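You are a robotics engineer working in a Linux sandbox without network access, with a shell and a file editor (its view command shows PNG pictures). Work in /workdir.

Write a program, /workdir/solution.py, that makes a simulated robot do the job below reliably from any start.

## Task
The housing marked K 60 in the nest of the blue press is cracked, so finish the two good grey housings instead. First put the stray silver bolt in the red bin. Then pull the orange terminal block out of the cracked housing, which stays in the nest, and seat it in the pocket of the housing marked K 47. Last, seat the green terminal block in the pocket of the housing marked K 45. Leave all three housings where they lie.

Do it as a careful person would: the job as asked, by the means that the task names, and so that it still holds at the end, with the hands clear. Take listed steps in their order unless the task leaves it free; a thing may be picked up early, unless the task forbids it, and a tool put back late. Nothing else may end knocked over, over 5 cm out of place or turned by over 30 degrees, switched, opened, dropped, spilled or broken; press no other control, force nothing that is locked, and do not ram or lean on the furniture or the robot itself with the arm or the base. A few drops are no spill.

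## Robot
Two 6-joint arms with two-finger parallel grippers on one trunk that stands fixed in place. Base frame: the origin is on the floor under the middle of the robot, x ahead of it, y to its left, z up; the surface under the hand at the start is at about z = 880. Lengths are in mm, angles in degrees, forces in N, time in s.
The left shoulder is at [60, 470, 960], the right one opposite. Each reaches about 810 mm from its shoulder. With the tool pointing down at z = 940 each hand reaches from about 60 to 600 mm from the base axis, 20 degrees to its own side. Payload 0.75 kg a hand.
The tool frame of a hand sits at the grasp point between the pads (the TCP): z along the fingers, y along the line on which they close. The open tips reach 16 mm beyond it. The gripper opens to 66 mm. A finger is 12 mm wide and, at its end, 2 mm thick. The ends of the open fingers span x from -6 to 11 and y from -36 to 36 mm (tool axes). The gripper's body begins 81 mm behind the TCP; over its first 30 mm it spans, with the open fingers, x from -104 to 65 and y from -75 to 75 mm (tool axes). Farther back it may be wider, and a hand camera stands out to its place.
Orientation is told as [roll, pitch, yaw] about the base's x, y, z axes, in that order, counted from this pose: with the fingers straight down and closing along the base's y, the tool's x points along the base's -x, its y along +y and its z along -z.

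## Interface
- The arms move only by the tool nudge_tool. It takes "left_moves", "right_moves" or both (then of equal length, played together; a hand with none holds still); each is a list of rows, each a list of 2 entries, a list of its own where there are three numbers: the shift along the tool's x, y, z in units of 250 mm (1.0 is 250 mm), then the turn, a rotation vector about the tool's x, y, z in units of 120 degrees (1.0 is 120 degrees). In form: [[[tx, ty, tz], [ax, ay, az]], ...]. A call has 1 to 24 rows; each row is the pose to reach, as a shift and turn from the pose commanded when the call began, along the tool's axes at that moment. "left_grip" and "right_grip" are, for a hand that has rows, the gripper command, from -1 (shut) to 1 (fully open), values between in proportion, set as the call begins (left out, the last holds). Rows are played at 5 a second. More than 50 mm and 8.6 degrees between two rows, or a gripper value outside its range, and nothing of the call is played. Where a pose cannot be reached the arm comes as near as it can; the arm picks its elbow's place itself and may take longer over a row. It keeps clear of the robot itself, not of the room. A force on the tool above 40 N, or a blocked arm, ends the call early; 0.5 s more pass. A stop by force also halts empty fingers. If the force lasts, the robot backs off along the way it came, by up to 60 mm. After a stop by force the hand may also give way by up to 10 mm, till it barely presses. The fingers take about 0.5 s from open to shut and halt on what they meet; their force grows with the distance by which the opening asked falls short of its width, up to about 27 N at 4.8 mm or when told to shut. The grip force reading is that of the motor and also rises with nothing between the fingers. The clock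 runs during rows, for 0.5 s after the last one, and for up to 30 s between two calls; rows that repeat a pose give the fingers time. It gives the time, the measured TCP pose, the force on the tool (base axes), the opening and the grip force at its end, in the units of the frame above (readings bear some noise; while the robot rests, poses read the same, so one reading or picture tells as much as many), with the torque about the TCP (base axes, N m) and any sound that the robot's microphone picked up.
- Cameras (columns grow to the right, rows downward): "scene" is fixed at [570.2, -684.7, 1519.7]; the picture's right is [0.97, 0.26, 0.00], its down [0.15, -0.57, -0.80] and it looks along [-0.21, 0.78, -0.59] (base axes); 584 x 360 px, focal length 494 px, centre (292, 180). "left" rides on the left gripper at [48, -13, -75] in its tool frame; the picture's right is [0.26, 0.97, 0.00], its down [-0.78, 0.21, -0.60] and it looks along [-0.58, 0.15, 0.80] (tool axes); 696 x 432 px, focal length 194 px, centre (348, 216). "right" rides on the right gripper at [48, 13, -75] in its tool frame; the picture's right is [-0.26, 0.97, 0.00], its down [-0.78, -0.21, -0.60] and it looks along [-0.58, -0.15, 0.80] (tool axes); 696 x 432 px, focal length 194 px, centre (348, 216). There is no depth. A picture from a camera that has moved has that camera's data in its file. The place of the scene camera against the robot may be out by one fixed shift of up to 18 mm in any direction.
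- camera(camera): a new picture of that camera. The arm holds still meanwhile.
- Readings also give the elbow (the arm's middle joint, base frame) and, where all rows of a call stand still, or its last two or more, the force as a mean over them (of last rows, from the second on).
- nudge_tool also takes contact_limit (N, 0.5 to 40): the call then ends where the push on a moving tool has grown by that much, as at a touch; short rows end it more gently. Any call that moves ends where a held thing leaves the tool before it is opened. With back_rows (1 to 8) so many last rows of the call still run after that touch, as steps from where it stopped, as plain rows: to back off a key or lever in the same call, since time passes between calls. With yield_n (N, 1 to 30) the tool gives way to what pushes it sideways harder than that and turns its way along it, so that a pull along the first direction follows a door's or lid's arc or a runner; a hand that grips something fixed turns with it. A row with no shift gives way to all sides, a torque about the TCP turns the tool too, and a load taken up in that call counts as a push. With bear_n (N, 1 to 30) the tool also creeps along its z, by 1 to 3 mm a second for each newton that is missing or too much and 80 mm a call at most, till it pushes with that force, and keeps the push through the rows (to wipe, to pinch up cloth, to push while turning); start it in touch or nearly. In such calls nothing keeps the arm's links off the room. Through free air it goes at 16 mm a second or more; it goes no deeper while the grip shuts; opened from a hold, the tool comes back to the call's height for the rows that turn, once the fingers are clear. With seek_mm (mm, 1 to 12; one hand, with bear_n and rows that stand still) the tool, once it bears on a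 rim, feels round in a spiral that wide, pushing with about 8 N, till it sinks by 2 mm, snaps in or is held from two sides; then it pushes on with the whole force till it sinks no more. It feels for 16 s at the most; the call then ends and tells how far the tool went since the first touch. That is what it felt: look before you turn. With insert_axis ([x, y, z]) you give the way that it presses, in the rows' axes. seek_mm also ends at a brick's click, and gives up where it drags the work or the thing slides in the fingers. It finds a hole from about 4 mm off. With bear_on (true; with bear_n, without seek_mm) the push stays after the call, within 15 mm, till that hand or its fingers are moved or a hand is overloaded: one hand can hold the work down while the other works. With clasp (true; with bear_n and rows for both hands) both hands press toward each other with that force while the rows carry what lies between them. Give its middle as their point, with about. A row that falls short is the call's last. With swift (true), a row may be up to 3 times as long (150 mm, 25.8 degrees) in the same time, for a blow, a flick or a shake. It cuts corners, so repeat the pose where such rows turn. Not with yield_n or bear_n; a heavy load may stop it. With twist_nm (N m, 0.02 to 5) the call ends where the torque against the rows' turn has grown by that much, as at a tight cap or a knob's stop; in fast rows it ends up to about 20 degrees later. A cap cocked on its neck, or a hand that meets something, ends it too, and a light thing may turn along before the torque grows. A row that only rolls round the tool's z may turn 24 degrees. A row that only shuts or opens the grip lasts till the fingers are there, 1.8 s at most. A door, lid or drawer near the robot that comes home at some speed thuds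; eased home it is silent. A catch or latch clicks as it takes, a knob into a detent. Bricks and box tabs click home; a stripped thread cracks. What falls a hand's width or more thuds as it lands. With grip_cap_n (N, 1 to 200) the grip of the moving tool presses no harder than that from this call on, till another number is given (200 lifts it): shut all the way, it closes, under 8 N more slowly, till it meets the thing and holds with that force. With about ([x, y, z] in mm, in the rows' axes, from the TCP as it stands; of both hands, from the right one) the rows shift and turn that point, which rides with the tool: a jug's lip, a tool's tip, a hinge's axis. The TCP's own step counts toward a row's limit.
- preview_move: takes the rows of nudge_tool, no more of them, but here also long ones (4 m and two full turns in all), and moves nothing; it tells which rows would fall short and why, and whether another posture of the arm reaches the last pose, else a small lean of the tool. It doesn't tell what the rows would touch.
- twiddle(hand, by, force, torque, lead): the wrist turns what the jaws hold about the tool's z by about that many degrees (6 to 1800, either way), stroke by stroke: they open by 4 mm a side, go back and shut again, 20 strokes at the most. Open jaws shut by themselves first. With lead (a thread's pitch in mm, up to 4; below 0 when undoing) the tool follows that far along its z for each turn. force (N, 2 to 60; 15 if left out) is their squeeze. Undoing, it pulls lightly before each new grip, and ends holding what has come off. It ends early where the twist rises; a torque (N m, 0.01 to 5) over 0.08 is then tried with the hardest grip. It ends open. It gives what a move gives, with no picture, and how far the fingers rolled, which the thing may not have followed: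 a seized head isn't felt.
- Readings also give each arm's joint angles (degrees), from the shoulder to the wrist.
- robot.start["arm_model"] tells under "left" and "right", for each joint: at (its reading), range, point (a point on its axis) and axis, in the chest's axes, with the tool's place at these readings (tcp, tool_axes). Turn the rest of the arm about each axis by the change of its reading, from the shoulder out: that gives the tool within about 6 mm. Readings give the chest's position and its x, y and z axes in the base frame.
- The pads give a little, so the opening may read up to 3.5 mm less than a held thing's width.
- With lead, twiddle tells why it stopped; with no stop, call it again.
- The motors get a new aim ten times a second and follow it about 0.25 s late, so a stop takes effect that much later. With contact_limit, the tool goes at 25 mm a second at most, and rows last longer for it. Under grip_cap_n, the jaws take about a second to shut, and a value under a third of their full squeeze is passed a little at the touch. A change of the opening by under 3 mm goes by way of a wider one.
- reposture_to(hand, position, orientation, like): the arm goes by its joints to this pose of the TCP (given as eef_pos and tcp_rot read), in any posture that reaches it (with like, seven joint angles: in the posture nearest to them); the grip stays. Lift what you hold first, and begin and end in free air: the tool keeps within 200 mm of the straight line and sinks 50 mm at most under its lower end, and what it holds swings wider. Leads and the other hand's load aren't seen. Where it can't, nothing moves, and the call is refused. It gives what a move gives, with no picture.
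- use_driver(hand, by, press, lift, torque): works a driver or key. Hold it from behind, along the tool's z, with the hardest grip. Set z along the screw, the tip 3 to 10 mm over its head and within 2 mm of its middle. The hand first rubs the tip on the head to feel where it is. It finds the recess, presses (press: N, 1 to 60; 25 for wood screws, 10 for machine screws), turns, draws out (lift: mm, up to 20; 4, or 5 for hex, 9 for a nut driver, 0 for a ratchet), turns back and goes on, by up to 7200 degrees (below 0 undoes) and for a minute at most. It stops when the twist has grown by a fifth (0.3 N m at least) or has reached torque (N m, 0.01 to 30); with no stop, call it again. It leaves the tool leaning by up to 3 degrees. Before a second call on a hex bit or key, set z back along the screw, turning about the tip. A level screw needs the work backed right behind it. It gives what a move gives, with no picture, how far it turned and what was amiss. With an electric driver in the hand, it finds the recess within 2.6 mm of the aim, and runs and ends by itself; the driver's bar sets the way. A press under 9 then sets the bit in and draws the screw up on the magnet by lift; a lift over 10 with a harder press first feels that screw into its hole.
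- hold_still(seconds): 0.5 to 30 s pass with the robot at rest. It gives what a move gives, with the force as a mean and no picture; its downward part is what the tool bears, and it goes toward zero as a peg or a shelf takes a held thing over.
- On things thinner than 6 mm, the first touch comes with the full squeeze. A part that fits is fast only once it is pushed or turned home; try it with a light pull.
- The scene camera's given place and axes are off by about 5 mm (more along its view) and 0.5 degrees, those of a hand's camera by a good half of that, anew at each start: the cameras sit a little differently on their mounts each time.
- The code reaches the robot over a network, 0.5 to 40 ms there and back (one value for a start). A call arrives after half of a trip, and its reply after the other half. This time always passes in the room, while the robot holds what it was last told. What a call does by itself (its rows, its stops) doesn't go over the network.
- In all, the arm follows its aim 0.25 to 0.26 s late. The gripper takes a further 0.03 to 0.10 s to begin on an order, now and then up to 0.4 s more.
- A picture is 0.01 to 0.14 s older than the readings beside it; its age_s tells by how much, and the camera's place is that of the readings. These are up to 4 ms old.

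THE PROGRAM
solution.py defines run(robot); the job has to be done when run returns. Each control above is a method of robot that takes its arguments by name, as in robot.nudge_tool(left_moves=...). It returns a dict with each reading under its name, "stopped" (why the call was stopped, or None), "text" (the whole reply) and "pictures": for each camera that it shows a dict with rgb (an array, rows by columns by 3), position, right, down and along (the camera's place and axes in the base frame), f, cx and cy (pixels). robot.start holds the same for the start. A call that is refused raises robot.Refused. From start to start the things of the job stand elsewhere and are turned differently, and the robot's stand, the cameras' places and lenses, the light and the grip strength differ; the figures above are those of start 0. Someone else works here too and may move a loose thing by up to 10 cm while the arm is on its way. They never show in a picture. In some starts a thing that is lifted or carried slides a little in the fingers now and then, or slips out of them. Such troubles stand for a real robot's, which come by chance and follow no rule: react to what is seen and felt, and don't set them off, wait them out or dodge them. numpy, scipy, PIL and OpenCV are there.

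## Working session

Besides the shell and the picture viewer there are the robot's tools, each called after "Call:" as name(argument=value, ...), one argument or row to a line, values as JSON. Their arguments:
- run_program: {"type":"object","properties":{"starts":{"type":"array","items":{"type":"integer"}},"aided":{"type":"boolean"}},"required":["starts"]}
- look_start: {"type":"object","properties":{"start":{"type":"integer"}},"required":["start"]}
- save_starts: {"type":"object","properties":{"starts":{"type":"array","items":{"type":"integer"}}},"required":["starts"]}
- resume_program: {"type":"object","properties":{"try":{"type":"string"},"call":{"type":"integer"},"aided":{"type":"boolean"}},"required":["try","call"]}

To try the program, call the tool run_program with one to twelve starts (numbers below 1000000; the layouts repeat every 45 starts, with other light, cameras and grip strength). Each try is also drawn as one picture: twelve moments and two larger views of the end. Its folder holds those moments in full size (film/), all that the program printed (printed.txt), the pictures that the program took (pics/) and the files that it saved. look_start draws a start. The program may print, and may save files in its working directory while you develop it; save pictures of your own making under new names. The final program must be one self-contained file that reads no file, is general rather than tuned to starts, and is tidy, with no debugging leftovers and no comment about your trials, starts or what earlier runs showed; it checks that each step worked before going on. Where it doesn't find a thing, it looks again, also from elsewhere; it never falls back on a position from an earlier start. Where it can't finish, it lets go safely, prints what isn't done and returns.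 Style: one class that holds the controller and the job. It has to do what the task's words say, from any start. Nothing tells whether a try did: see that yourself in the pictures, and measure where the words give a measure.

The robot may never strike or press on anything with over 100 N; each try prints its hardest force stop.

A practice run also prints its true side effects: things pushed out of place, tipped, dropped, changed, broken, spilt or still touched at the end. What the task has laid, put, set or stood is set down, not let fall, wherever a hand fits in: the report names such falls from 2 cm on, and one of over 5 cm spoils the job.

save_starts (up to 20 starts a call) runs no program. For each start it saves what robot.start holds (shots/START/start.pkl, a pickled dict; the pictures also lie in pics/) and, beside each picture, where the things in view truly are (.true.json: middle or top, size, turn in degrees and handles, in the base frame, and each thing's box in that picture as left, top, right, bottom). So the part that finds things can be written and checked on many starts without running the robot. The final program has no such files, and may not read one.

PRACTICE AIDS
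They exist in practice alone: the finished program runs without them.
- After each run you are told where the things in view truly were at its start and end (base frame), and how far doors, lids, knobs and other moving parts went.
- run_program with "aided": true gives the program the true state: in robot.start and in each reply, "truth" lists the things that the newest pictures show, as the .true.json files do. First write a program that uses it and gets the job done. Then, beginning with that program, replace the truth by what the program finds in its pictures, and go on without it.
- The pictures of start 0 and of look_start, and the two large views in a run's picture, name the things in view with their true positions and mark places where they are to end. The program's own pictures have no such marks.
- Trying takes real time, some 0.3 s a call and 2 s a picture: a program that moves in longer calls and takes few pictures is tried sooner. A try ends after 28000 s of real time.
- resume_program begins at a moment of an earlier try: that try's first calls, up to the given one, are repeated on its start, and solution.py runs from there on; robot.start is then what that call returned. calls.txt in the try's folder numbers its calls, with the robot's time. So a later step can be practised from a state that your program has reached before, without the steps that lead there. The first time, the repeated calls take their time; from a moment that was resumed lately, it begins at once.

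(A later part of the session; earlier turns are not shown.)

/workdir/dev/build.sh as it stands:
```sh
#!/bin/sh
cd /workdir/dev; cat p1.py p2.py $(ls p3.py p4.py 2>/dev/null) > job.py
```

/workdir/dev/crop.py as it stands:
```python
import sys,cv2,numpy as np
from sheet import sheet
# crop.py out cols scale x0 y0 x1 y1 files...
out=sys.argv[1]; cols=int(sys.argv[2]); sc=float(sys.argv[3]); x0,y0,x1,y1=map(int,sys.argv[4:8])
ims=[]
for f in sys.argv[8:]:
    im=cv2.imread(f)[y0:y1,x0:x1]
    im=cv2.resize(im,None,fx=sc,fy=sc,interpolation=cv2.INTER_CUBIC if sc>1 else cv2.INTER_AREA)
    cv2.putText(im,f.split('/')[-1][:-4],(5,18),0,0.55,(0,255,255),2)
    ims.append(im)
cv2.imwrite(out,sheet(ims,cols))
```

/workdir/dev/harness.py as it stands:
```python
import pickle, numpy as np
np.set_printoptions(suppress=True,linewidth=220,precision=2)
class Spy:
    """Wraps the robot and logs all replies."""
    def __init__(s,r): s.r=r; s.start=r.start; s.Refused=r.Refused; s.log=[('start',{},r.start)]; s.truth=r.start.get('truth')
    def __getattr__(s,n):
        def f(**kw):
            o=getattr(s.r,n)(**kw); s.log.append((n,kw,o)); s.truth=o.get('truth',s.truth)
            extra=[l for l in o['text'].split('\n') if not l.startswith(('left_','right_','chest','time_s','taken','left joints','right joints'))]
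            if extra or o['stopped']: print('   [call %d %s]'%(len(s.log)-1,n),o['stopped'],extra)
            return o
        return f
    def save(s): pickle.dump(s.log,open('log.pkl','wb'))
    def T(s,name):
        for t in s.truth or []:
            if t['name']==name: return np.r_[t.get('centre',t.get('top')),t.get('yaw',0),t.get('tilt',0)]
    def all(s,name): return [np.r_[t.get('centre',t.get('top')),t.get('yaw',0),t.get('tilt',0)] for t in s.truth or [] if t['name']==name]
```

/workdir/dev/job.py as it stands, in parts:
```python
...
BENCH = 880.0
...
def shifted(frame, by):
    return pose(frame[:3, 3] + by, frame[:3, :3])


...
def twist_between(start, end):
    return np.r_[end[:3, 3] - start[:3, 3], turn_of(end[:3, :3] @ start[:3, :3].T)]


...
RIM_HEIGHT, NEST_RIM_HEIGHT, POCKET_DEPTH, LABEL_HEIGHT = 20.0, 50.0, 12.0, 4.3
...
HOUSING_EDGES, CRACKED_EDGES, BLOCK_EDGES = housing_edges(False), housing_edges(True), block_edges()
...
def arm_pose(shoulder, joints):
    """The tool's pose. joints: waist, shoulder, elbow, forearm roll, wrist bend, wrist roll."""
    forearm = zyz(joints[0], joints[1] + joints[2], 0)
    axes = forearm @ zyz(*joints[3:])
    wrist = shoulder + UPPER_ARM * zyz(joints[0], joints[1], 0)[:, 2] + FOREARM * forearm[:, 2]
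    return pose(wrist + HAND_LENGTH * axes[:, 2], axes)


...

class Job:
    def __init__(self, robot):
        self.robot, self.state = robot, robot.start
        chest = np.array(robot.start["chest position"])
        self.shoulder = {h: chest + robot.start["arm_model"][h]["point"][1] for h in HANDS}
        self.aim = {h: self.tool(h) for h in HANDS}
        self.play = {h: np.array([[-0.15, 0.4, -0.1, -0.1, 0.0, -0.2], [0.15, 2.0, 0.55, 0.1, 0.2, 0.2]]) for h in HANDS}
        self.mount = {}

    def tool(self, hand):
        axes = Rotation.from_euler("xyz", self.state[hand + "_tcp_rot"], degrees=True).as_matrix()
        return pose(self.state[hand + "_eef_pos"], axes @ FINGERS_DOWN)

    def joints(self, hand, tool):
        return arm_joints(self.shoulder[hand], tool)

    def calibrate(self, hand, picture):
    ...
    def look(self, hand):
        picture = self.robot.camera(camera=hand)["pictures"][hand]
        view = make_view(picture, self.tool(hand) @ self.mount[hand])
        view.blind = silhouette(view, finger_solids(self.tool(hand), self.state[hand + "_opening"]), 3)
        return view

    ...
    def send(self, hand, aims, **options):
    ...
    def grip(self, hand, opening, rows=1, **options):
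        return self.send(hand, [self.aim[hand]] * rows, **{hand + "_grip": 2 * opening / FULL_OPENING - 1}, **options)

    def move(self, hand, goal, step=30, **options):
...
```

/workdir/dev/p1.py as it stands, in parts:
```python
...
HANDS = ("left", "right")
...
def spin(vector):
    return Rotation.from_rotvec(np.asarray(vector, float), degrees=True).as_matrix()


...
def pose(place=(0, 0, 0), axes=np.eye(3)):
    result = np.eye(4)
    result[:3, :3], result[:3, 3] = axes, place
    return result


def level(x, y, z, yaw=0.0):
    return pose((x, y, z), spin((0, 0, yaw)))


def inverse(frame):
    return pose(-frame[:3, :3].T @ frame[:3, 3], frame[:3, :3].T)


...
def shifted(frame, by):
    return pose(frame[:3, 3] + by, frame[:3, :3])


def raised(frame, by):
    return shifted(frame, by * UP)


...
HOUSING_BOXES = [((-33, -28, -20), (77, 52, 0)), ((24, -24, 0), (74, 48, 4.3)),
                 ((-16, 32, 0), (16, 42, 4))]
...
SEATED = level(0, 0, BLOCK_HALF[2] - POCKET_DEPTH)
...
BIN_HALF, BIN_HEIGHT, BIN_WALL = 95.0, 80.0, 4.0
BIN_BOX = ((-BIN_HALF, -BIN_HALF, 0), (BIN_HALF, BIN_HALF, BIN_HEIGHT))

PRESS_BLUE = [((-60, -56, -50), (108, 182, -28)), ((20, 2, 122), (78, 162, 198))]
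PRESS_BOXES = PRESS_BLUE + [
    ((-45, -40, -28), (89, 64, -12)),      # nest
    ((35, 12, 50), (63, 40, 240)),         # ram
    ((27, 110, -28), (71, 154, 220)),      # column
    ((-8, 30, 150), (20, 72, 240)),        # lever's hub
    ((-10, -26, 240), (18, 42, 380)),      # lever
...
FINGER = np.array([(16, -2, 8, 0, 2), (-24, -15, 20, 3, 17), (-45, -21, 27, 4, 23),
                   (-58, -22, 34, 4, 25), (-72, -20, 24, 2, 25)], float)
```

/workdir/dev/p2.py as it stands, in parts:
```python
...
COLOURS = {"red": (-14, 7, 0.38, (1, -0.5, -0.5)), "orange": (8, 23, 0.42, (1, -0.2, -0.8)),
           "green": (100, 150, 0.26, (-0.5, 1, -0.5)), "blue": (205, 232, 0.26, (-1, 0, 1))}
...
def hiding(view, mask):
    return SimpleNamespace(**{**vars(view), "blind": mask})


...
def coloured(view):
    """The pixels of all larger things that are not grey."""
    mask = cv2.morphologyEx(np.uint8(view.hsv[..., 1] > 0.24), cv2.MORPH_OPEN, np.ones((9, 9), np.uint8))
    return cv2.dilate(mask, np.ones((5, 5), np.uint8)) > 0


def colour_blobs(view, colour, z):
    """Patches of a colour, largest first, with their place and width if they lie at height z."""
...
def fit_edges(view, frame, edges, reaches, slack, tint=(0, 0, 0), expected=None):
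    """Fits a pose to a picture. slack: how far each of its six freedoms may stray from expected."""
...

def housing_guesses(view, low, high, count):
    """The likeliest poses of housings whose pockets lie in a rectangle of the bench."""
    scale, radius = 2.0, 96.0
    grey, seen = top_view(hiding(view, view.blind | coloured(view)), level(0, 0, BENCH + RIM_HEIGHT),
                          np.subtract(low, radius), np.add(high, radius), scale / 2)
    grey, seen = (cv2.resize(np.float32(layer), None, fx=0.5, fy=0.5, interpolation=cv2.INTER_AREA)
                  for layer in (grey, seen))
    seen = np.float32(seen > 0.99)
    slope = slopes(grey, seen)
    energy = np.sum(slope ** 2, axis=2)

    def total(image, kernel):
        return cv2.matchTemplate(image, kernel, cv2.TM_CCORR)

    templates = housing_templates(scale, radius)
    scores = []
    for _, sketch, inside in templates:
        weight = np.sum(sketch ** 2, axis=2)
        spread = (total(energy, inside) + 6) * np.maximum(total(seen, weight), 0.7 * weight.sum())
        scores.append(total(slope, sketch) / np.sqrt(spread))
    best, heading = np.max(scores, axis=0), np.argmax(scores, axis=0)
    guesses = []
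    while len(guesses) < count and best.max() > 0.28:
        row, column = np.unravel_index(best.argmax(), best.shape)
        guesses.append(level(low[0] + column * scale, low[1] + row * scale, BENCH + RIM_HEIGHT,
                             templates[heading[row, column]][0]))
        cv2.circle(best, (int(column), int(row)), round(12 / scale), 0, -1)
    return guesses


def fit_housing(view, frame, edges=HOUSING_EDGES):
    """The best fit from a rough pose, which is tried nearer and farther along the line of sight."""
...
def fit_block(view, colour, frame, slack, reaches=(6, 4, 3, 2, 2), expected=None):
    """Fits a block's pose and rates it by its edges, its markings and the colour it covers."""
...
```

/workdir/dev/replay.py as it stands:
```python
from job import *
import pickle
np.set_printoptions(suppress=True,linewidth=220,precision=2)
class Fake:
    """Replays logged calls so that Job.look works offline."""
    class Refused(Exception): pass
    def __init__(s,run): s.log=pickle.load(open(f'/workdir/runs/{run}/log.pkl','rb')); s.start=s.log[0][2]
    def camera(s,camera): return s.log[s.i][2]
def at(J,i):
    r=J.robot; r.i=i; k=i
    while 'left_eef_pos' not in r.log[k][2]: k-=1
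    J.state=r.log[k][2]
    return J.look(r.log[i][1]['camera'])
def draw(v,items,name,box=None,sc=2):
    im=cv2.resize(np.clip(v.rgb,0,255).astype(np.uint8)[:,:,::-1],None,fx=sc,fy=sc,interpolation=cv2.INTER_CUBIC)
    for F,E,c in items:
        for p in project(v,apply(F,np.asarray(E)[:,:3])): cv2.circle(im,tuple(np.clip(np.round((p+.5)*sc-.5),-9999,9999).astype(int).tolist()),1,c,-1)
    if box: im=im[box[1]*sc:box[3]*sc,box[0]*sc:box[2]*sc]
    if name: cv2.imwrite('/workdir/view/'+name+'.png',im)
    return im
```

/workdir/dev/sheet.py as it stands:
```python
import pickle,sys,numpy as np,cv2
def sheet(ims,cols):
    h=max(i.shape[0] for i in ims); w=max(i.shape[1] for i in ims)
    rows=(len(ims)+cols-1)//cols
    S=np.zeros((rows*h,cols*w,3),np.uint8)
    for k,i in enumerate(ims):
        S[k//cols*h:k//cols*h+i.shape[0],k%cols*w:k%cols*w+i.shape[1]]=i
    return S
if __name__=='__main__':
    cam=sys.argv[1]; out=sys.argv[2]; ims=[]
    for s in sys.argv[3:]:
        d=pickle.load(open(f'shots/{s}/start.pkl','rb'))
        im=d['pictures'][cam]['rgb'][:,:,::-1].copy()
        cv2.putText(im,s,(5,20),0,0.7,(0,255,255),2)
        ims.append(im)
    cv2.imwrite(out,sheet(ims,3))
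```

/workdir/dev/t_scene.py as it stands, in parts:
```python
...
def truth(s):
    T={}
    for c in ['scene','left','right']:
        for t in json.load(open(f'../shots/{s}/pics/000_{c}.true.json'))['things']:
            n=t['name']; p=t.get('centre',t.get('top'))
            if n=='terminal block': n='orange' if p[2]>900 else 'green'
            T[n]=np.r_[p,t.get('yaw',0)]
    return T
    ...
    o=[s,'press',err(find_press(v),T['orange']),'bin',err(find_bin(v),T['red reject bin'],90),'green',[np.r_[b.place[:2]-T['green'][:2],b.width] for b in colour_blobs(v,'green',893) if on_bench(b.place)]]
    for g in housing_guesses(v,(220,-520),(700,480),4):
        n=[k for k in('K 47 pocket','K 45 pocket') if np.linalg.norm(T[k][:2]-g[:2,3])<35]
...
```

View /workdir/view/a.png

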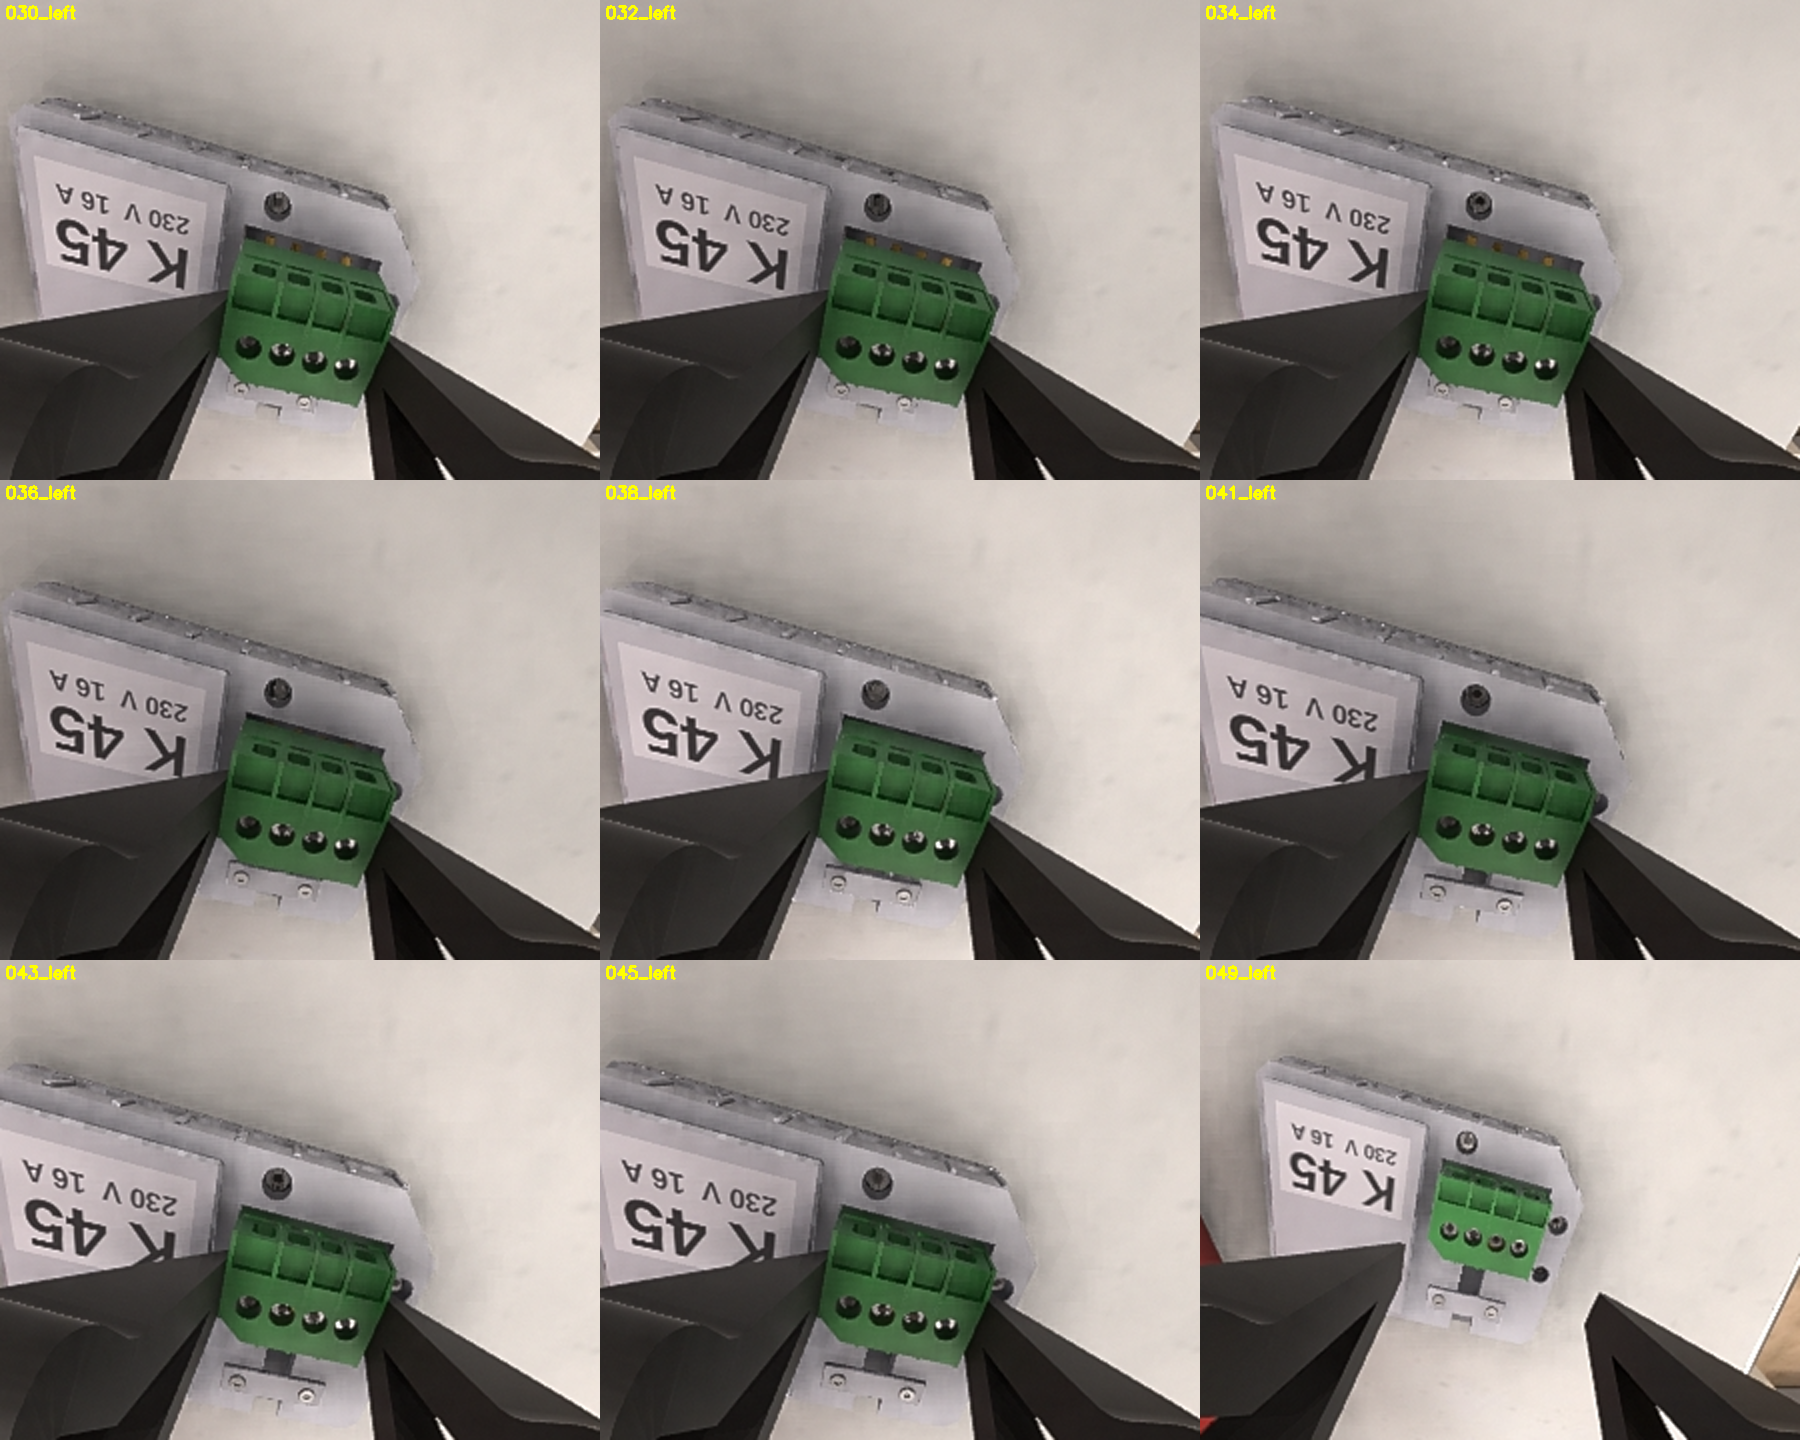

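```bash
cd /workdir
cd dev; cat > p3.py <<'E'


# -------------------------------------------------------------------------------------- arms

UPPER_ARM, FOREARM, HAND_LENGTH = 305.85, 300.0, 199.7
FINGERS_DOWN = np.diag([-1.0, 1.0, -1.0])
FULL_OPENING = 66.0
# Joints: waist, shoulder (from upright), elbow, forearm roll, wrist bend, wrist roll.
JOINTS_LOW = np.array([-110, -60, 17, -150, 18, -168])
JOINTS_HIGH = np.array([110, 79, 150, 150, 118, 168])


def about(axis, angles):
    return spin(np.multiply.outer(angles, np.eye(3)["xyz".index(axis)]))


def arm_links(shoulder, joints):
    """The elbow, the wrist and the tool's pose; joints may be a whole stack of postures."""
    waist, lean, bend, roll, flex, twist = np.moveaxis(np.asarray(joints, float), -1, 0)
    forearm = about("z", waist) @ about("y", lean + bend)
    axes = forearm @ about("z", roll) @ about("y", flex) @ about("z", twist)
    elbow = shoulder + UPPER_ARM * (about("z", waist) @ about("y", lean))[..., 2]
    wrist = elbow + FOREARM * forearm[..., 2]
    return elbow, wrist, pose(wrist + HAND_LENGTH * axes[..., 2], axes)


def arm_joints(shoulder, tool):
    """The joints for a pose or a stack of poses, with the elbow up and the wrist bent forward."""
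    x, y, z = np.moveaxis(tool[..., :3, 3] - HAND_LENGTH * tool[..., :3, 2] - shoulder, -1, 0)
    stretch = (x * x + y * y + z * z - UPPER_ARM ** 2 - FOREARM ** 2) / (2 * UPPER_ARM * FOREARM)
    bend = np.arccos(np.clip(stretch, -1, 1))
    lean = np.arctan2(np.hypot(x, y), z) - np.arctan2(FOREARM * np.sin(bend), UPPER_ARM + FOREARM * np.cos(bend))
    waist, lean, bend = np.degrees([np.arctan2(y, x), lean, bend])
    hand = about("y", -lean - bend) @ about("z", -waist) @ tool[..., :3, :3]
    wrist = np.degrees([np.arctan2(hand[..., 1, 2], hand[..., 0, 2]), np.arccos(np.clip(hand[..., 2, 2], -1, 1)),
                        np.arctan2(hand[..., 2, 1], -hand[..., 2, 0])])
    return np.stack([waist, lean, bend, *wrist], axis=-1)


def joint_room(joints):
    return np.minimum(joints - JOINTS_LOW, JOINTS_HIGH - joints).min(axis=-1)


def lattice(low, high, spacing):
    """Points on the edges of a box."""
    ticks = [np.linspace(a, b, 1 + int(np.ceil((b - a) / spacing))) for a, b in zip(low, high)]
    points = np.array(list(product(*ticks)))
    return points[np.sum((points == low) | (points == high), axis=1) >= 2]


def hand_points(hand, opening):
    """Points on the fingers, the gripper's body and the cameras, in the tool's frame."""
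    sections = [[np.interp(z, FINGER[::-1, 0], column[::-1]) for column in FINGER.T] for z in range(16, -73, -8)]
    finger = np.array([(x, opening / 2 + y, z) for z, x0, x1, y0, y1 in sections
                       for x, y in ((x0, y0), (x0, y1), ((x0 + x1) / 2, y1), (x1, y1), (x1, y0))])
    side = 1 if hand == "right" else -1
    return np.vstack([finger, finger * (1, -1, 1), lattice((-22, -75, -112), (22, 75, -81), 16),
                      lattice((45, 5, -94), (65, 25, -74), 10) * (1, side, 1),
                      lattice((-108, -23, -140), (-60, 23, -92), 24),
                      lattice((-30, -30, -215), (30, 30, -125), 30)])


def box_distance(points, low, high):
    """How far points are from a box; negative inside it."""
    beyond = np.maximum(np.float32(low) - points, points - np.float32(high))
    x, y, z = np.moveaxis(beyond, -1, 0)
    deepest = np.maximum(np.maximum(x, y), z)
    return np.where(deepest < 0, deepest, np.sqrt(sum(np.maximum(k, 0) ** 2 for k in (x, y, z))))
E
python - <<'E'
s=open('/workdir/dev/p1.py').read()
s=s.replace('''    result = np.eye(4)
    result[:3, :3], result[:3, 3] = axes, place
    return result''','''    """A pose, or a stack of poses where a stack of places or of axes is given."""
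    result = np.zeros(np.broadcast_shapes(np.shape(place)[:-1], np.shape(axes)[:-2]) + (4, 4))
    result[..., :3, :3], result[..., :3, 3], result[..., 3, 3] = axes, place, 1
    return result''')
s=s.replace('''    return pose(-frame[:3, :3].T @ frame[:3, 3], frame[:3, :3].T)''','''    return np.linalg.inv(frame)''')
s=s.replace('''    return pose(frame[:3, 3] + by, frame[:3, :3])''','''    return pose(by) @ frame''')
s=s.replace('''BIN_BOX = ((-BIN_HALF, -BIN_HALF, 0), (BIN_HALF, BIN_HALF, BIN_HEIGHT))
''','''BIN_BOX = ((-95, -95, 0), (95, 95, 80))
BIN_BOXES = [((-95, -95, 0), (-91, 95, 80)), ((91, -95, 0), (95, 95, 80)), ((-95, -95, 0), (95, -91, 80)),
             ((-95, 91, 0), (95, 95, 80)), ((-95, -95, 0), (95, 95, 3))]
''')
open('/workdir/dev/p1.py','w').write(s)
E
sh build.sh
cat > t3.py <<'E'
from job import *
from t_scene import truth
import time
SH={'left':np.array([60,470,960.]),'right':np.array([60,-470,960.])}
def clear(hand,tools,opening,solids):
    P=hand_points(hand,opening); W=np.float32(P@tools[:,:3,:3].transpose(0,2,1)+tools[:,None,:3,3])
    out={'bench':(W[...,2]-880)}
    for n,(F,boxes) in solids.items():
        I=np.float32(inverse(F)); L=W@I[:3,:3].T+I[:3,3]
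        out[n]=np.min([box_distance(L,*b) for b in boxes],axis=0)
    far=P[:,2]<-10
    return {k:(v[:,far].min(1),P[far][v[:,far].argmin(1)]) for k,v in out.items()}
for s in range(30):
    T=truth(s); K60=level(*T['orange'][:2],930,-90); Bn=level(*T['red reject bin'][:2],880,T['red reject bin'][3])
    o=[s]
    for mis in (0,8):
      best=None
      for hand in HANDS:
        par=np.array(list(product((0,90,180,270),sorted({-mis,0,mis}),np.arange(-80,81,2.5))))
        axes=about('z',par[:,0]+par[:,1])@FINGERS_DOWN@about('y',-par[:,2])
        pinch=np.array([0,0,12.9-5])-5*axes[:,:,2]*[1,1,0]
        tools=K60@SEATED@pose(pinch,axes)@level(-3,0,-11)
        ok=(joint_room(arm_joints(SH[hand],tools))>0)&(joint_room(arm_joints(SH[hand],raised(tools,18)))>0)
        if not ok.any(): continue
        par=par[ok]; tools=tools[ok]
        so={'press':(K60,PRESS_BOXES+HOUSING_BOXES),'bin':(Bn,BIN_BOXES)}
        c=clear(hand,tools,48,so); c2=clear(hand,raised(tools,18),37,so)
        m=np.min([c['bench'][0],c['press'][0],c['bin'][0],c2['press'][0]],axis=0); i=m.argmax()
        if best is None or m[i]>best[0]: best=(m[i],hand[0],par[i],'press %.0f/%.0f'%(c['press'][0][i],c2['press'][0][i]),c2['press'][1][i],'bin %.0f'%c['bin'][0][i],c['bin'][1][i],'tilts',np.abs(par[:,2]).min())
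      o+=['| %.0f'%best[0],*best[1:]]
    print(*o)
E
python t3.py
```

```text
0 | -2 r [90.  0. 78.] press 6/18 [ 18. -32. -16.] bin -2 [ 22. -60. -81.] tilts 67.5 | 4 r [270.   8. -58.] press 8/25 [-12.  32. -16.] bin 4 [-21. -49. -64.] tilts 57.5
1 | 17 r [270.   0. -42.] press 17/17 [ 65.  25. -74.] bin 31 [-108.  -23. -140.] tilts 37.5 | 18 r [270.  -8. -42.] press 18/20 [ 65.  15. -74.] bin 19 [-108.  -23. -140.] tilts 35.0
2 | 3 r [90.  0. 70.] press 8/21 [ 18. -32. -16.] bin 3 [  22.  -60. -112.] tilts 67.5 | 4 r [90.  8. 68.] press 6/20 [ 18. -32. -16.] bin 4 [ 65.  25. -94.] tilts 57.5
3 | 8 r [90.  0. 70.] press 8/21 [ 18. -32. -16.] bin 31 [  30.  -30. -215.] tilts 67.5 | 8 r [90.  0. 70.] press 8/21 [ 18. -32. -16.] bin 31 [  30.  -30. -215.] tilts 57.5
4 | -1 r [90.  0. 75.] press 7/19 [ 18. -32. -16.] bin -1 [ 22.  75. -96.] tilts 67.5 | 4 r [270.   8. -60.] press 7/24 [-12.  32. -16.] bin 4 [-60.  23. -92.] tilts 57.5
5 | 17 r [270.   0. -42.] press 17/17 [ 65.  25. -74.] bin 89 [-108.  -23. -140.] tilts 37.5 | 18 r [270.  -8. -42.] press 18/20 [ 65.  15. -74.] bin 88 [-108.   23. -140.] tilts 35.0
6 | 8 r [90.  0. 70.] press 8/21 [ 18. -32. -16.] bin 10 [  30.  -30. -155.] tilts 67.5 | 8 r [90.  0. 70.] press 8/21 [ 18. -32. -16.] bin 10 [  30.  -30. -155.] tilts 57.5
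7 | 14 r [90.  0. 52.] press 14/20 [-108.  -23.  -92.] bin 43 [ 65.   5. -94.] tilts 50.0 | 14 r [90.  0. 52.] press 14/20 [-108.  -23.  -92.] bin 43 [ 65.   5. -94.] tilts 45.0
8 | 14 r [90.  0. 52.] press 14/20 [-108.  -23.  -92.] bin 46 [ 65.  25. -94.] tilts 50.0 | 14 r [90.  0. 52.] press 14/20 [-108.  -23.  -92.] bin 46 [ 65.  25. -94.] tilts 45.0
9 | 14 l [90.  0. 52.] press 14/20 [-108.  -23.  -92.] bin 80 [  30.   30. -155.] tilts 52.5 | 16 l [270.  -8. -48.] press 16/30 [ 18.  32. -16.] bin 21 [-108.  -23. -140.] tilts 47.5
10 | 8 r [90.  0. 70.] press 8/21 [ 18. -32. -16.] bin 39 [  30.  -30. -215.] tilts 67.5 | 8 r [90.  0. 70.] press 8/21 [ 18. -32. -16.] bin 39 [  30.  -30. -215.] tilts 57.5
11 | 14 l [90.  0. 52.] press 14/20 [-108.  -23.  -92.] bin 35 [ 65. -25. -94.] tilts 52.5 | 15 l [90. -8. 50.] press 15/16 [-108.  -23.  -92.] bin 36 [ 65. -25. -94.] tilts 47.5
12 | -1 r [90.  0. 70.] press 8/21 [ 18. -32. -16.] bin -1 [ 65.   5. -74.] tilts 67.5 | 0 r [270.   8. -58.] press 8/25 [-12.  32. -16.] bin 0 [-60.  23. -92.] tilts 57.5
13 | 17 r [270.   0. -42.] press 17/17 [ 65.  25. -74.] bin 28 [-108.   23. -140.] tilts 37.5 | 18 r [270.  -8. -42.] press 18/20 [ 65.  15. -74.] bin 27 [-108.   23. -140.] tilts 35.0
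14 | -0 r [90.  0. 70.] press 8/21 [ 18. -32. -16.] bin -0 [  30.  -30. -125.] tilts 67.5 | 8 r [90.  8. 60.] press 8/24 [ 18. -32. -16.] bin 13 [ 65.  25. -94.] tilts 57.5
15 | 11 r [90.  0. 50.] press 13/13 [-108.  -23.  -92.] bin 11 [ 65.   5. -94.] tilts 37.5 | 15 r [90. -8. 50.] press 15/16 [-108.  -23.  -92.] bin 21 [ 65.   5. -94.] tilts 35.0
16 | 13 r [90.  0. 52.] press 14/20 [-108.  -23.  -92.] bin 13 [ 65.   5. -94.] tilts 50.0 | 13 r [90.  0. 52.] press 14/20 [-108.  -23.  -92.] bin 13 [ 65.   5. -94.] tilts 45.0
17 | 8 r [90.  0. 70.] press 8/21 [ 18. -32. -16.] bin 12 [  30.  -30. -155.] tilts 67.5 | 8 r [90.  0. 70.] press 8/21 [ 18. -32. -16.] bin 12 [  30.  -30. -155.] tilts 57.5
18 | -0 r [90.  0. 70.] press 8/21 [ 18. -32. -16.] bin -0 [ 22.  75. -96.] tilts 67.5 | 8 r [90.  8. 60.] press 8/24 [ 18. -32. -16.] bin 8 [ 22.  60. -81.] tilts 57.5
19 | 8 r [90.  0. 70.] press 8/21 [ 18. -32. -16.] bin 43 [  30.  -30. -215.] tilts 67.5 | 8 r [90.  0. 70.] press 8/21 [ 18. -32. -16.] bin 43 [  30.  -30. -215.] tilts 57.5
20 | 8 r [90.  0. 70.] press 8/21 [ 18. -32. -16.] bin 11 [  30.  -30. -155.] tilts 67.5 | 8 r [90.  0. 70.] press 8/21 [ 18. -32. -16.] bin 11 [  30.  -30. -155.] tilts 57.5
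21 | -1 r [90.  0. 70.] press 8/21 [ 18. -32. -16.] bin -1 [ 65.  25. -94.] tilts 67.5 | 0 r [270.   8. -62.] press 7/22 [-12.  32. -16.] bin 0 [-60. -23. -92.] tilts 57.5
22 | 12 r [90.  0. 52.] press 14/20 [-108.  -23.  -92.] bin 12 [ 65.   5. -94.] tilts 50.0 | 12 r [90.  0. 52.] press 14/20 [-108.  -23.  -92.] bin 12 [ 65.   5. -94.] tilts 45.0
23 | -2 r [90.  0. 80.] press 6/16 [ 18. -32. -16.] bin -2 [  22.  -60. -112.] tilts 67.5 | -1 r [90.  8. 75.] press 2/16 [ 18. -32. -16.] bin -1 [  22.  -30. -112.] tilts 57.5
24 | 14 r [270.   0. -50.] press 14/27 [ 18.  32. -16.] bin 46 [-108.  -23. -140.] tilts 50.0 | 14 r [270.   0. -50.] press 14/27 [ 18.  32. -16.] bin 46 [-108.  -23. -140.] tilts 45.0
25 | 8 r [90.  0. 70.] press 8/21 [ 18. -32. -16.] bin 35 [  30.  -30. -215.] tilts 67.5 | 8 r [90.  0. 70.] press 8/21 [ 18. -32. -16.] bin 35 [  30.  -30. -215.] tilts 57.5
26 | 14 r [90.  0. 52.] press 14/20 [-108.  -23.  -92.] bin 31 [ 65.   5. -94.] tilts 37.5 | 15 r [90. -8. 50.] press 15/16 [-108.  -23.  -92.] bin 36 [ 65.   5. -94.] tilts 35.0
27 | -1 r [90.  0. 70.] press 8/21 [ 18. -32. -16.] bin -1 [ 55.  25. -94.] tilts 67.5 | 4 r [90.  8. 62.] press 7/23 [ 18. -32. -16.] bin 4 [ 65.  25. -94.] tilts 57.5
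28 | 14 r [270.   0. -50.] press 14/27 [ 18.  32. -16.] bin 48 [-108.  -23. -140.] tilts 50.0 | 14 r [270.   0. -50.] press 14/27 [ 18.  32. -16.] bin 48 [-108.  -23. -140.] tilts 45.0
29 | 8 r [90.  0. 70.] press 8/21 [ 18. -32. -16.] bin 18 [  30.  -30. -155.] tilts 67.5 | 8 r [90.  0. 70.] press 8/21 [ 18. -32. -16.] bin 18 [  30.  -30. -155.] tilts 57.5
```

```bash
cd /workdir/dev; sed -i 's/for mis in (0,8):/for mis in (4,29,45):/; s/sorted({-mis,0,mis})/[mis]/; s/for s in range(30)/for s in (0,2,3,4,6,12,14,18,21,23,27,9,11,7,1)/' t3.py; python t3.py
```

```text
0 | -1 r [90.  4. 75.] press 4/17 [ 18. -32. -16.] bin -1 [  22.   75. -112.] tilts 62.5 | 2 r [270.  29. -50.] press 10/9 [ 18.  32. -16.] bin 2 [-60.  23. -92.] tilts 50.0 | -1 r [270.  45. -60.] press 5/3 [ 18.  32. -16.] bin -1 [-108.  -23. -140.] tilts 50.0
2 | 5 r [90.  4. 68.] press 7/21 [ 18. -32. -16.] bin 5 [ 65.   5. -94.] tilts 62.5 | 11 l [ 0. 29. 70.] press 11/23 [ 18. -21. -16.] bin 12 [  22.  -75. -112.] tilts 70.0 | 12 l [ 0. 45. 62.] press 13/27 [ 18.  21. -16.] bin 12 [ 22. -75. -96.] tilts 62.5
3 | 8 r [90.  4. 65.] press 8/22 [ 18. -32. -16.] bin 46 [  30.   30. -185.] tilts 62.5 | 11 l [ 0. 29. 70.] press 11/23 [ 18. -21. -16.] bin 95 [  22.  -75. -112.] tilts 70.0 | 13 l [ 0. 45. 62.] press 13/27 [ 18.  21. -16.] bin 82 [  30.  -30. -185.] tilts 62.5
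4 | 5 r [270.   4. -62.] press 9/23 [-12.  32. -16.] bin 5 [-108.  -23.  -92.] tilts 62.5 | 0 l [ 0. 29. 70.] press 11/23 [ 18. -21. -16.] bin 0 [ 22. -75. -81.] tilts 70.0 | 5 l [ 0. 45. 62.] press 13/27 [ 18.  21. -16.] bin 5 [ 22. -75. -81.] tilts 62.5
6 | 8 r [90.  4. 65.] press 8/22 [ 18. -32. -16.] bin 21 [  30.   30. -125.] tilts 62.5 | 11 l [ 0. 29. 70.] press 11/23 [ 18. -21. -16.] bin 28 [  22.  -75. -112.] tilts 70.0 | 13 l [ 0. 45. 62.] press 13/27 [ 18.  21. -16.] bin 25 [  22.  -75. -112.] tilts 62.5
12 | -0 r [270.   4. -62.] press 9/23 [-12.  32. -16.] bin -0 [-20. -49. -72.] tilts 62.5 | 2 l [ 0. 29. 70.] press 11/23 [ 18. -21. -16.] bin 2 [ 22. -75. -81.] tilts 70.0 | 3 r [90. 45. 60.] press 4/3 [-12. -32. -16.] bin 10 [ 22.  75. -81.] tilts 50.0
14 | 8 r [90.  4. 65.] press 8/22 [ 18. -32. -16.] bin 12 [  30.   30. -125.] tilts 62.5 | 11 l [ 0. 29. 70.] press 11/23 [ 18. -21. -16.] bin 16 [  22.  -75. -112.] tilts 70.0 | 13 l [ 0. 45. 62.] press 13/27 [ 18.  21. -16.] bin 17 [ 22. -75. -96.] tilts 62.5
18 | 5 r [90.  4. 65.] press 8/22 [ 18. -32. -16.] bin 5 [ 22.  60. -81.] tilts 62.5 | 9 r [270.  29. -50.] press 10/9 [ 18.  32. -16.] bin 27 [-22. -75. -81.] tilts 50.0 | 4 l [ 0. 45. 65.] press 13/26 [ 18.  21. -16.] bin 4 [ 65. -25. -94.] tilts 62.5
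21 | -1 r [90.  4. 70.] press 6/20 [ 18. -32. -16.] bin -1 [ 65.  25. -94.] tilts 62.5 | 8 r [90. 29. 55.] press 8/11 [-12. -32. -16.] bin 12 [ 65.  25. -94.] tilts 50.0 | 7 l [ 0. 45. 62.] press 13/27 [ 18.  21. -16.] bin 7 [ 22. -75. -81.] tilts 62.5
23 | -1 r [90.  4. 75.] press 4/17 [ 18. -32. -16.] bin -1 [ 22.  15. -81.] tilts 62.5 | -0 r [90. 29. 55.] press 8/11 [-12. -32. -16.] bin -0 [ 65.  25. -94.] tilts 50.0 | 3 r [90. 45. 60.] press 4/3 [-12. -32. -16.] bin 9 [ 22.  60. -81.] tilts 50.0
27 | 1 r [90.  4. 80.] press 3/15 [ 18. -32. -16.] bin 1 [ 22.  60. -81.] tilts 62.5 | 9 r [270.  29. -50.] press 10/9 [ 18.  32. -16.] bin 18 [-108.  -23. -140.] tilts 50.0 | 4 l [ 0. 45. 62.] press 13/27 [ 18.  21. -16.] bin 4 [ 55. -25. -74.] tilts 62.5
9 | 11 l [270.   4. -55.] press 11/27 [-12.  32. -16.] bin 27 [-108.  -23. -140.] tilts 55.0 | 18 l [180.  29. -48.] press 18/34 [-12.  21. -16.] bin 97 [-22.  75. -96.] tilts 47.5 | 20 l [180.  45. -42.] press 20/35 [ 65.  -5. -74.] bin 90 [-108.   23. -116.] tilts 42.5
11 | 11 l [90.  4. 58.] press 11/26 [ 18. -32. -16.] bin 34 [ 65. -25. -94.] tilts 55.0 | 18 l [180.  29. -48.] press 18/34 [-12.  21. -16.] bin 64 [-22.  75. -81.] tilts 47.5 | 20 l [180.  45. -42.] press 20/35 [ 65.  -5. -74.] bin 34 [-108.   23. -140.] tilts 42.5
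7 | 12 r [90.  4. 52.] press 12/18 [-108.  -23.  -92.] bin 40 [ 65.   5. -94.] tilts 47.5 | 9 r [270.  29. -52.] press 9/11 [ 18.  32. -16.] bin 22 [-108.  -23.  -92.] tilts 42.5 | 3 r [270.  45. -60.] press 5/3 [ 18.  32. -16.] bin 25 [ -22.  -75. -112.] tilts 40.0
1 | 15 r [270.   4. -42.] press 15/15 [ 65.  25. -74.] bin 39 [-108.  -23. -140.] tilts 37.5 | 7 r [90. 29. 52.] press 7/7 [-108.  -23.  -92.] bin 82 [  22.   75. -112.] tilts 35.0 | 4 r [90. 45. 62.] press 4/4 [-12. -32. -16.] bin 100 [ 22.  75. -81.] tilts 35.0
```

```bash
cd /workdir/dev; python - <<'E'
s=open('p2.py').read()
s=s.replace("def housing_guesses(view, low, high, count):","def housing_guesses(view, low, high, z, count):")
s=s.replace("level(0, 0, BENCH + RIM_HEIGHT),\n                          np.subtract","level(0, 0, z),\n                          np.subtract")
s=s.replace("low[1] + row * scale, BENCH + RIM_HEIGHT,\n                             templates","low[1] + row * scale, z, templates")
open('p2.py','w').write(s)
s=open('p4.py').read()
s=s.replace("class Job:","def arm_pose(s,j): return arm_links(s,j)[2]\nclass Job:")
open('p4.py','w').write(s)
s=open('t_scene.py').read().replace("(700,480),4)","(700,480),900,4)"); open('t_scene.py','w').write(s)
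E
sh build.sh; cat > ../solution.py <<'E'
import sys; sys.path.insert(0,'/workdir/dev')
from job import *
from harness import *
def run(robot):
    r=Spy(robot)
    try: go(r)
    finally: r.save(); print(' '*3000)
def go(r):
    J=Job(r); h='right'
    for k in HANDS: J.calibrate(k,r.start['pictures'][k])
    def mv(g,**kw):
        J.move(h,g,**kw); print('  mv err',twist_between(g,J.tool(h)),'q',J.joints(h,J.tool(h)).round(),'lag',J.dbg[2],'F',J.state[h+'_contact_force'])
    def travel(*gs):
        for g in gs:
            a,b=J.joints(h,J.aim[h]),J.joints(h,g); n=int(np.abs((b-a)*[2,2,1.5,1,1,1]).sum()/8)+1
            J.send(h,[arm_pose(J.shoulder[h],a+(b-a)*(k+1)/n) for k in range(n)])
    O=[t for t in r.all('terminal block') if t[2]>900][0]; H=level(O[0],O[1],930,O[3]); H0=H
    axes=about('z',93)@FINGERS_DOWN@about('y',-66)
    grasp=pose((0,6,12.9-7.5),axes)@level(-8,0,-16)
    def stand(back,up): return shifted(H@SEATED@grasp,(-back,0,up))
    travel(stand(130,110))
    first=True
    for back,up in ((70,70),(35,45),(15,22),(8,8),(0,0),(0,0),(0,0)):
        if back==15: J.grip(h,50,2)
        mv(stand(back,up),step=15); v=J.look(h)
        w=hiding(v,v.blind|coloured(v))
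        if first:
            fs=[fit_housing(w,g,CRACKED_EDGES) for g in housing_guesses(v,H[:2,3]-50,H[:2,3]+50,930,3)]; print([f.marks for f in fs])
            b=colour_blobs(v,'orange',940)[0]; fs+=[fit_housing(w,level(*b.place[:2],930,-90),CRACKED_EDGES)]; f=max(fs,key=lambda f:f.marks); first=False
        else: f=fit_edges(w,H,CRACKED_EDGES,(5,3,2,2),(3,3,3,.5,.5,1))
        print(' housing',twist_between(H0,f.pose),'%.2f %d %d'%(f.share,f.count,f.marks),f.doubt,'call',len(r.log)-1)
        if up>20: H=f.pose
        f=fit_edges(v,H@SEATED,BLOCK_EDGES[BLOCK_EDGES[:,2]>0],(6,4,3,2,2),(3,3,3,1,1,2),COLOURS['orange'][3])
        print(' block',twist_between(H0,f.pose@inverse(SEATED)),'%.2f %d %d'%(f.share,f.count,f.marks),f.doubt)
        if up<=20: H=pose((f.pose@inverse(SEATED))[:3,3],H[:3,:3])
    J.grip(h,0,4); print('opening',J.state[h+'_opening'],J.state[h+'_finger_force'],r.all('terminal block'),r.T('cracked housing'))
    T=J.tool(h); held=inverse(T)@H@SEATED
    for d in ((0,0,6),(0,0,12),(0,0,22),(-40,0,40)):
        mv(shifted(T,d),step=4 if d[0]==0 else 15); v=J.look(h); print(r.all('terminal block'),r.T('cracked housing'))
        f=fit_block(hiding(v,v.blind&False),'orange',J.tool(h)@held,(3,3,3,5,5,5)); print(' held',twist_between(held,inverse(J.tool(h))@f.pose),'%.2f %.2f'%(f.share,f.cover),f.doubt)
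    r.camera(camera='scene')
E
```

```text
(no output)
```

Call:
run_program(
  starts=[3],
  aided=true,
)

```text
start 3: the program ran to its end; ended at 27 s after 27 calls; force stops 0; side effects: block is still touched; picture: runs/010_start3/film.png
truly, at the start (base frame, mm): bolt middle [424.0, -160.0, 899.0], turned -118.0 degrees; red reject bin middle [341.0, -28.0, 920.0], turned 90.0 degrees; terminal block middle [658.0, -28.0, 931.0], turned -90.0 degrees; K 47 pocket top [418.0, -209.0, 888.0], turned -90.0 degrees; terminal block middle [566.0, 210.0, 893.0], turned -87.0 degrees; K 45 pocket top [378.0, 200.0, 888.0], turned 131.0 degrees; switch housing middle [354.0, 209.0, 892.0], turned 131.0 degrees; switch housing middle [430.0, -231.0, 892.0], turned -90.0 degrees; press ram middle [684.0, -77.0, 1074.0], slid to -0.0 (shut -1.0, open 52.0); press lever middle [679.0, -32.0, 1196.0], turned to -0.0 degrees (shut 0.0, open 70.0); marking die middle [684.0, -77.0, 987.0], slid to -0.0 (shut 0.0, open 11.0); cracked housing middle [670.0, -50.0, 922.0], turned -90.0 degrees
truly, at the end (base frame, mm): bolt middle [424.0, -160.0, 899.0], turned -118.0 degrees; red reject bin middle [341.0, -28.0, 920.0], turned 90.0 degrees; terminal block middle [614.0, -31.0, 965.0], turned -88.0 degrees; K 47 pocket top [418.0, -209.0, 888.0], turned -90.0 degrees; terminal block middle [566.0, 210.0, 893.0], turned -87.0 degrees; K 45 pocket top [378.0, 200.0, 888.0], turned 131.0 degrees; marking die middle [684.0, -77.0, 987.0], slid to -0.0 (shut 0.0, open 11.0); cracked housing middle [669.0, -52.0, 922.0], turned -90.0 degrees; press ram middle [684.0, -77.0, 1074.0], slid to -0.0 (shut -1.0, open 52.0); press lever middle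 [679.0, -32.0, 1196.0], turned to -0.0 degrees (shut 0.0, open 70.0); batch card middle [720.0, 190.0, 880.0], turned -86.0 degrees; switch housing middle [354.0, 209.0, 892.0], turned 131.0 degrees; switch housing middle [430.0, -231.0, 892.0], turned -90.0 degrees; cap screw middle [921.0, -51.0, 889.0], turned -91.0 degrees; rubber stamp middle [910.0, 90.0, 919.0], turned -90.0 degrees; yellow screw tray middle [930.0, -40.0, 890.0], turned -90.0 degrees
truly, parts that move: press ram slides from -1 (shut) to 52 (open) mm: -0 at the start, -0 to -0 on the way, -0 at the end; press lever turns from 0 (shut) to 70 (open) degrees: -0 at the start, -0 to -0 on the way, -0 at the end; marking die slides from 0 (shut) to 11 (open) mm: -0 at the start, -0 to -0 on the way, -0 at the end
```

```bash
cd /workdir; R=$(ls -d runs/* | tail -1); cut -c1-200 $R/printed.txt; cd dev; P=../$R/pics; python crop.py ../view/a.png 4 1 120 0 570 330 $(ls $P/*_right.png | tail -11) $(ls $P/*_scene.png | tail -1)
```

```text
  mv err [ 0.35 -0.41 10.98  0.78 -0.37 -0.16] q [ 52.  55.  40. -63.  50.  77.] lag [ 0.1  -0.13 -0.33  0.49  0.54 -0.41] F [-15.1, -18.5, -2.0]
[np.float64(-21.681833629608153)]
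 housing [-8.79 -6.25 -0.58 -3.71  1.69 -2.38] 0.39 75 8 [0.29 0.1  0.15 0.13 0.16 0.25] call 4
 block [-7.15 -7.22  0.51 -0.78  0.44 -3.85] 0.52 58 16 [1.47 0.15 0.61 0.46 0.39 0.92]
  mv err [ 0.03  1.03  4.12  0.24 -0.02  0.3 ] q [ 50.  64.  28. -59.  54.  68.] lag [ 0.12 -0.11 -0.22  0.42 -0.05 -0.48] F [-18.3, -22.5, -2.0]
 housing [-9.19 -4.94  0.03 -3.27  1.37 -2.06] 0.33 62 -4 [0.4  0.13 0.16 0.14 0.14 0.31] call 6
 block [-3.28 -6.36 -0.91 -1.41 -1.11 -4.73] 0.49 54 10 [0.83 0.12 0.25 0.36 0.38 0.63]
  mv err [-0.54  0.4   1.33  0.01  0.44 -0.06] q [ 49.  70.  21. -58.  54.  67.] lag [ 0.16  0.17 -0.85  0.85  0.81 -0.83] F [-18.4, -21.6, -0.5]
 housing [-8.72 -4.64  0.25 -3.25  1.31 -1.42] 0.32 60 -5 [0.44 0.12 0.11 0.09 0.14 0.26] call 9
 block [-8.8  -6.27 -0.45 -3.3   1.33 -0.95] 0.30 33 -4 [0.72 0.09 0.11 0.35 0.49 0.82]
  mv err [-0.1  -0.54  2.72  0.18  0.3  -0.25] q [ 48.  72.  19. -58.  52.  67.] lag [ 0.11  0.15 -0.97  0.91  0.81 -0.94] F [-13.4, -13.7, 2.0]
 housing [-5.67 -5.04  0.53 -2.    1.35  0.43] 0.33 58 0 [0.57 0.09 0.08 0.08 0.12 0.32] call 11
 block [-1.67 -4.85  0.35  0.23  1.33 -1.74] 0.53 59 17 [1.03 0.22 0.06 0.19 0.28 0.93]
  mv err [-0.35  1.07  4.92  0.36 -0.08  0.02] q [ 47.  82.   0. -52.  56.  57.] lag [ 0.19  2.15 -5.36  1.51  1.62 -2.3 ] F [-3.5, -5.0, 2.7]
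 housing [ 0.46 -2.45 -0.91 -3.1   2.17 -1.38] 0.25 32 -8 [0.95 0.24 0.11 0.13 0.13 0.87] call 13
 block [ 0.18 -5.27  1.31 -3.03  1.37 -1.38] 0.19 7 -5 [0.7  0.42 0.28 0.94 1.   1.79]
  mv err [-1.2  -1.41  3.26 -0.37  0.42  0.07] q [ 47.  82.   1. -52.  56.  57.] lag [ 0.12  0.38  0.46  0.34  0.29 -0.12] F [-0.4, 1.0, -0.4]
 housing [-3.3  -7.31  1.55 -2.59  1.12 -1.14] 0.37 50 -5 [0.91 0.18 0.09 0.08 0.13 0.41] call 15
 block [ 4.53 -6.91 -0.59 -3.28  1.32 -2.91] 0.69 22 7 [0.41 0.32 0.26 0.56 0.99 1.45]
  mv err [-2.25 -2.56 -3.34 -0.47  0.81 -0.02] q [ 46.  83.   1. -52.  56.  56.] lag [ 0.09  0.35 -1.01  0.57  0.45 -0.58] F [-5.4, -5.5, 3.9]
 housing [ 4.69 -7.73  0.32 -3.36  1.58 -1.51] 0.35 15 -1 [2.97 2.45 0.21 0.11 0.18 0.99] call 17
 block [ 4.48 -7.48 -2.35 -2.86  1.29 -2.17] 0.46 16 3 [0.57 0.36 0.26 0.67 0.99 1.61]
opening 36.5 33.2 [array([657., -31., 931., -90.,   0.]), array([566., 210., 893., -87.,   0.])] [670. -52. 922. -89.   0.]
  mv err [-2.   -0.1  -6.   -0.75  0.99  0.23] q [ 46.  82.   3. -52.  55.  56.] lag [ 0.04 -0.56  0.98 -0.02 -0.34  0.43] F [-6.0, -7.5, 3.1]
[array([657., -31., 932., -90.,   1.]), array([566., 210., 893., -87.,   0.])] [669. -52. 922. -90.   0.]
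 held [ 1.04 -0.65 -2.15  2.54 -3.41 -2.62] 0.27 0.39 [0.53 0.46 0.58 0.39 2.63 2.11]
  mv err [-2.1  -0.1  -4.2  -0.48  0.73  0.18] q [ 46.  82.   0. -51.  56.  55.] lag [ 0.14 -0.08 -0.84  0.5   0.36 -0.5 ] F [-2.8, -4.3, 5.4]
[array([658., -30., 932., -90.,   1.]), array([566., 210., 893., -87.,   0.])] [669. -52. 922. -90.   0.]
 held [ 0.44 -2.09  0.58  2.97 -2.1  -3.65] 0.31 0.39 [0.44 0.54 0.48 0.53 2.27 2.71]
  mv err [-2.   -1.1  -4.5  -0.37  0.34  0.27] q [ 46.  81.   0. -51.  56.  54.] lag [ 0.1   2.29 -0.47  0.35 -0.07 -0.19] F [4.2, 5.0, -7.8]
[array([659., -29., 970., -88.,   2.]), array([566., 210., 893., -87.,   0.])] [669. -52. 922. -90.   0.]
 held [-1.66 -2.01 -0.68  0.1  -0.39  2.82] 0.61 0.93 [0.28 0.29 0.41 0.31 1.98 1.46]
  mv err [-2.4   0.8  -5.9  -0.34  0.45 -0.04] q [ 49.  64.  31. -61.  52.  71.] lag [0.07 2.32 0.54 0.   0.32 0.18] F [3.2, 3.8, -6.7]
[array([614., -31., 965., -88.,   1.]), array([566., 210., 893., -87.,   0.])] [669. -52. 922. -90.   0.]
 held [-1.03 -1.74 -0.84 -0.79  1.43  3.25] 0.61 0.94 [0.27 0.27 0.37 0.27 1.75 1.33]
                                                                                                                                                                                                        
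```

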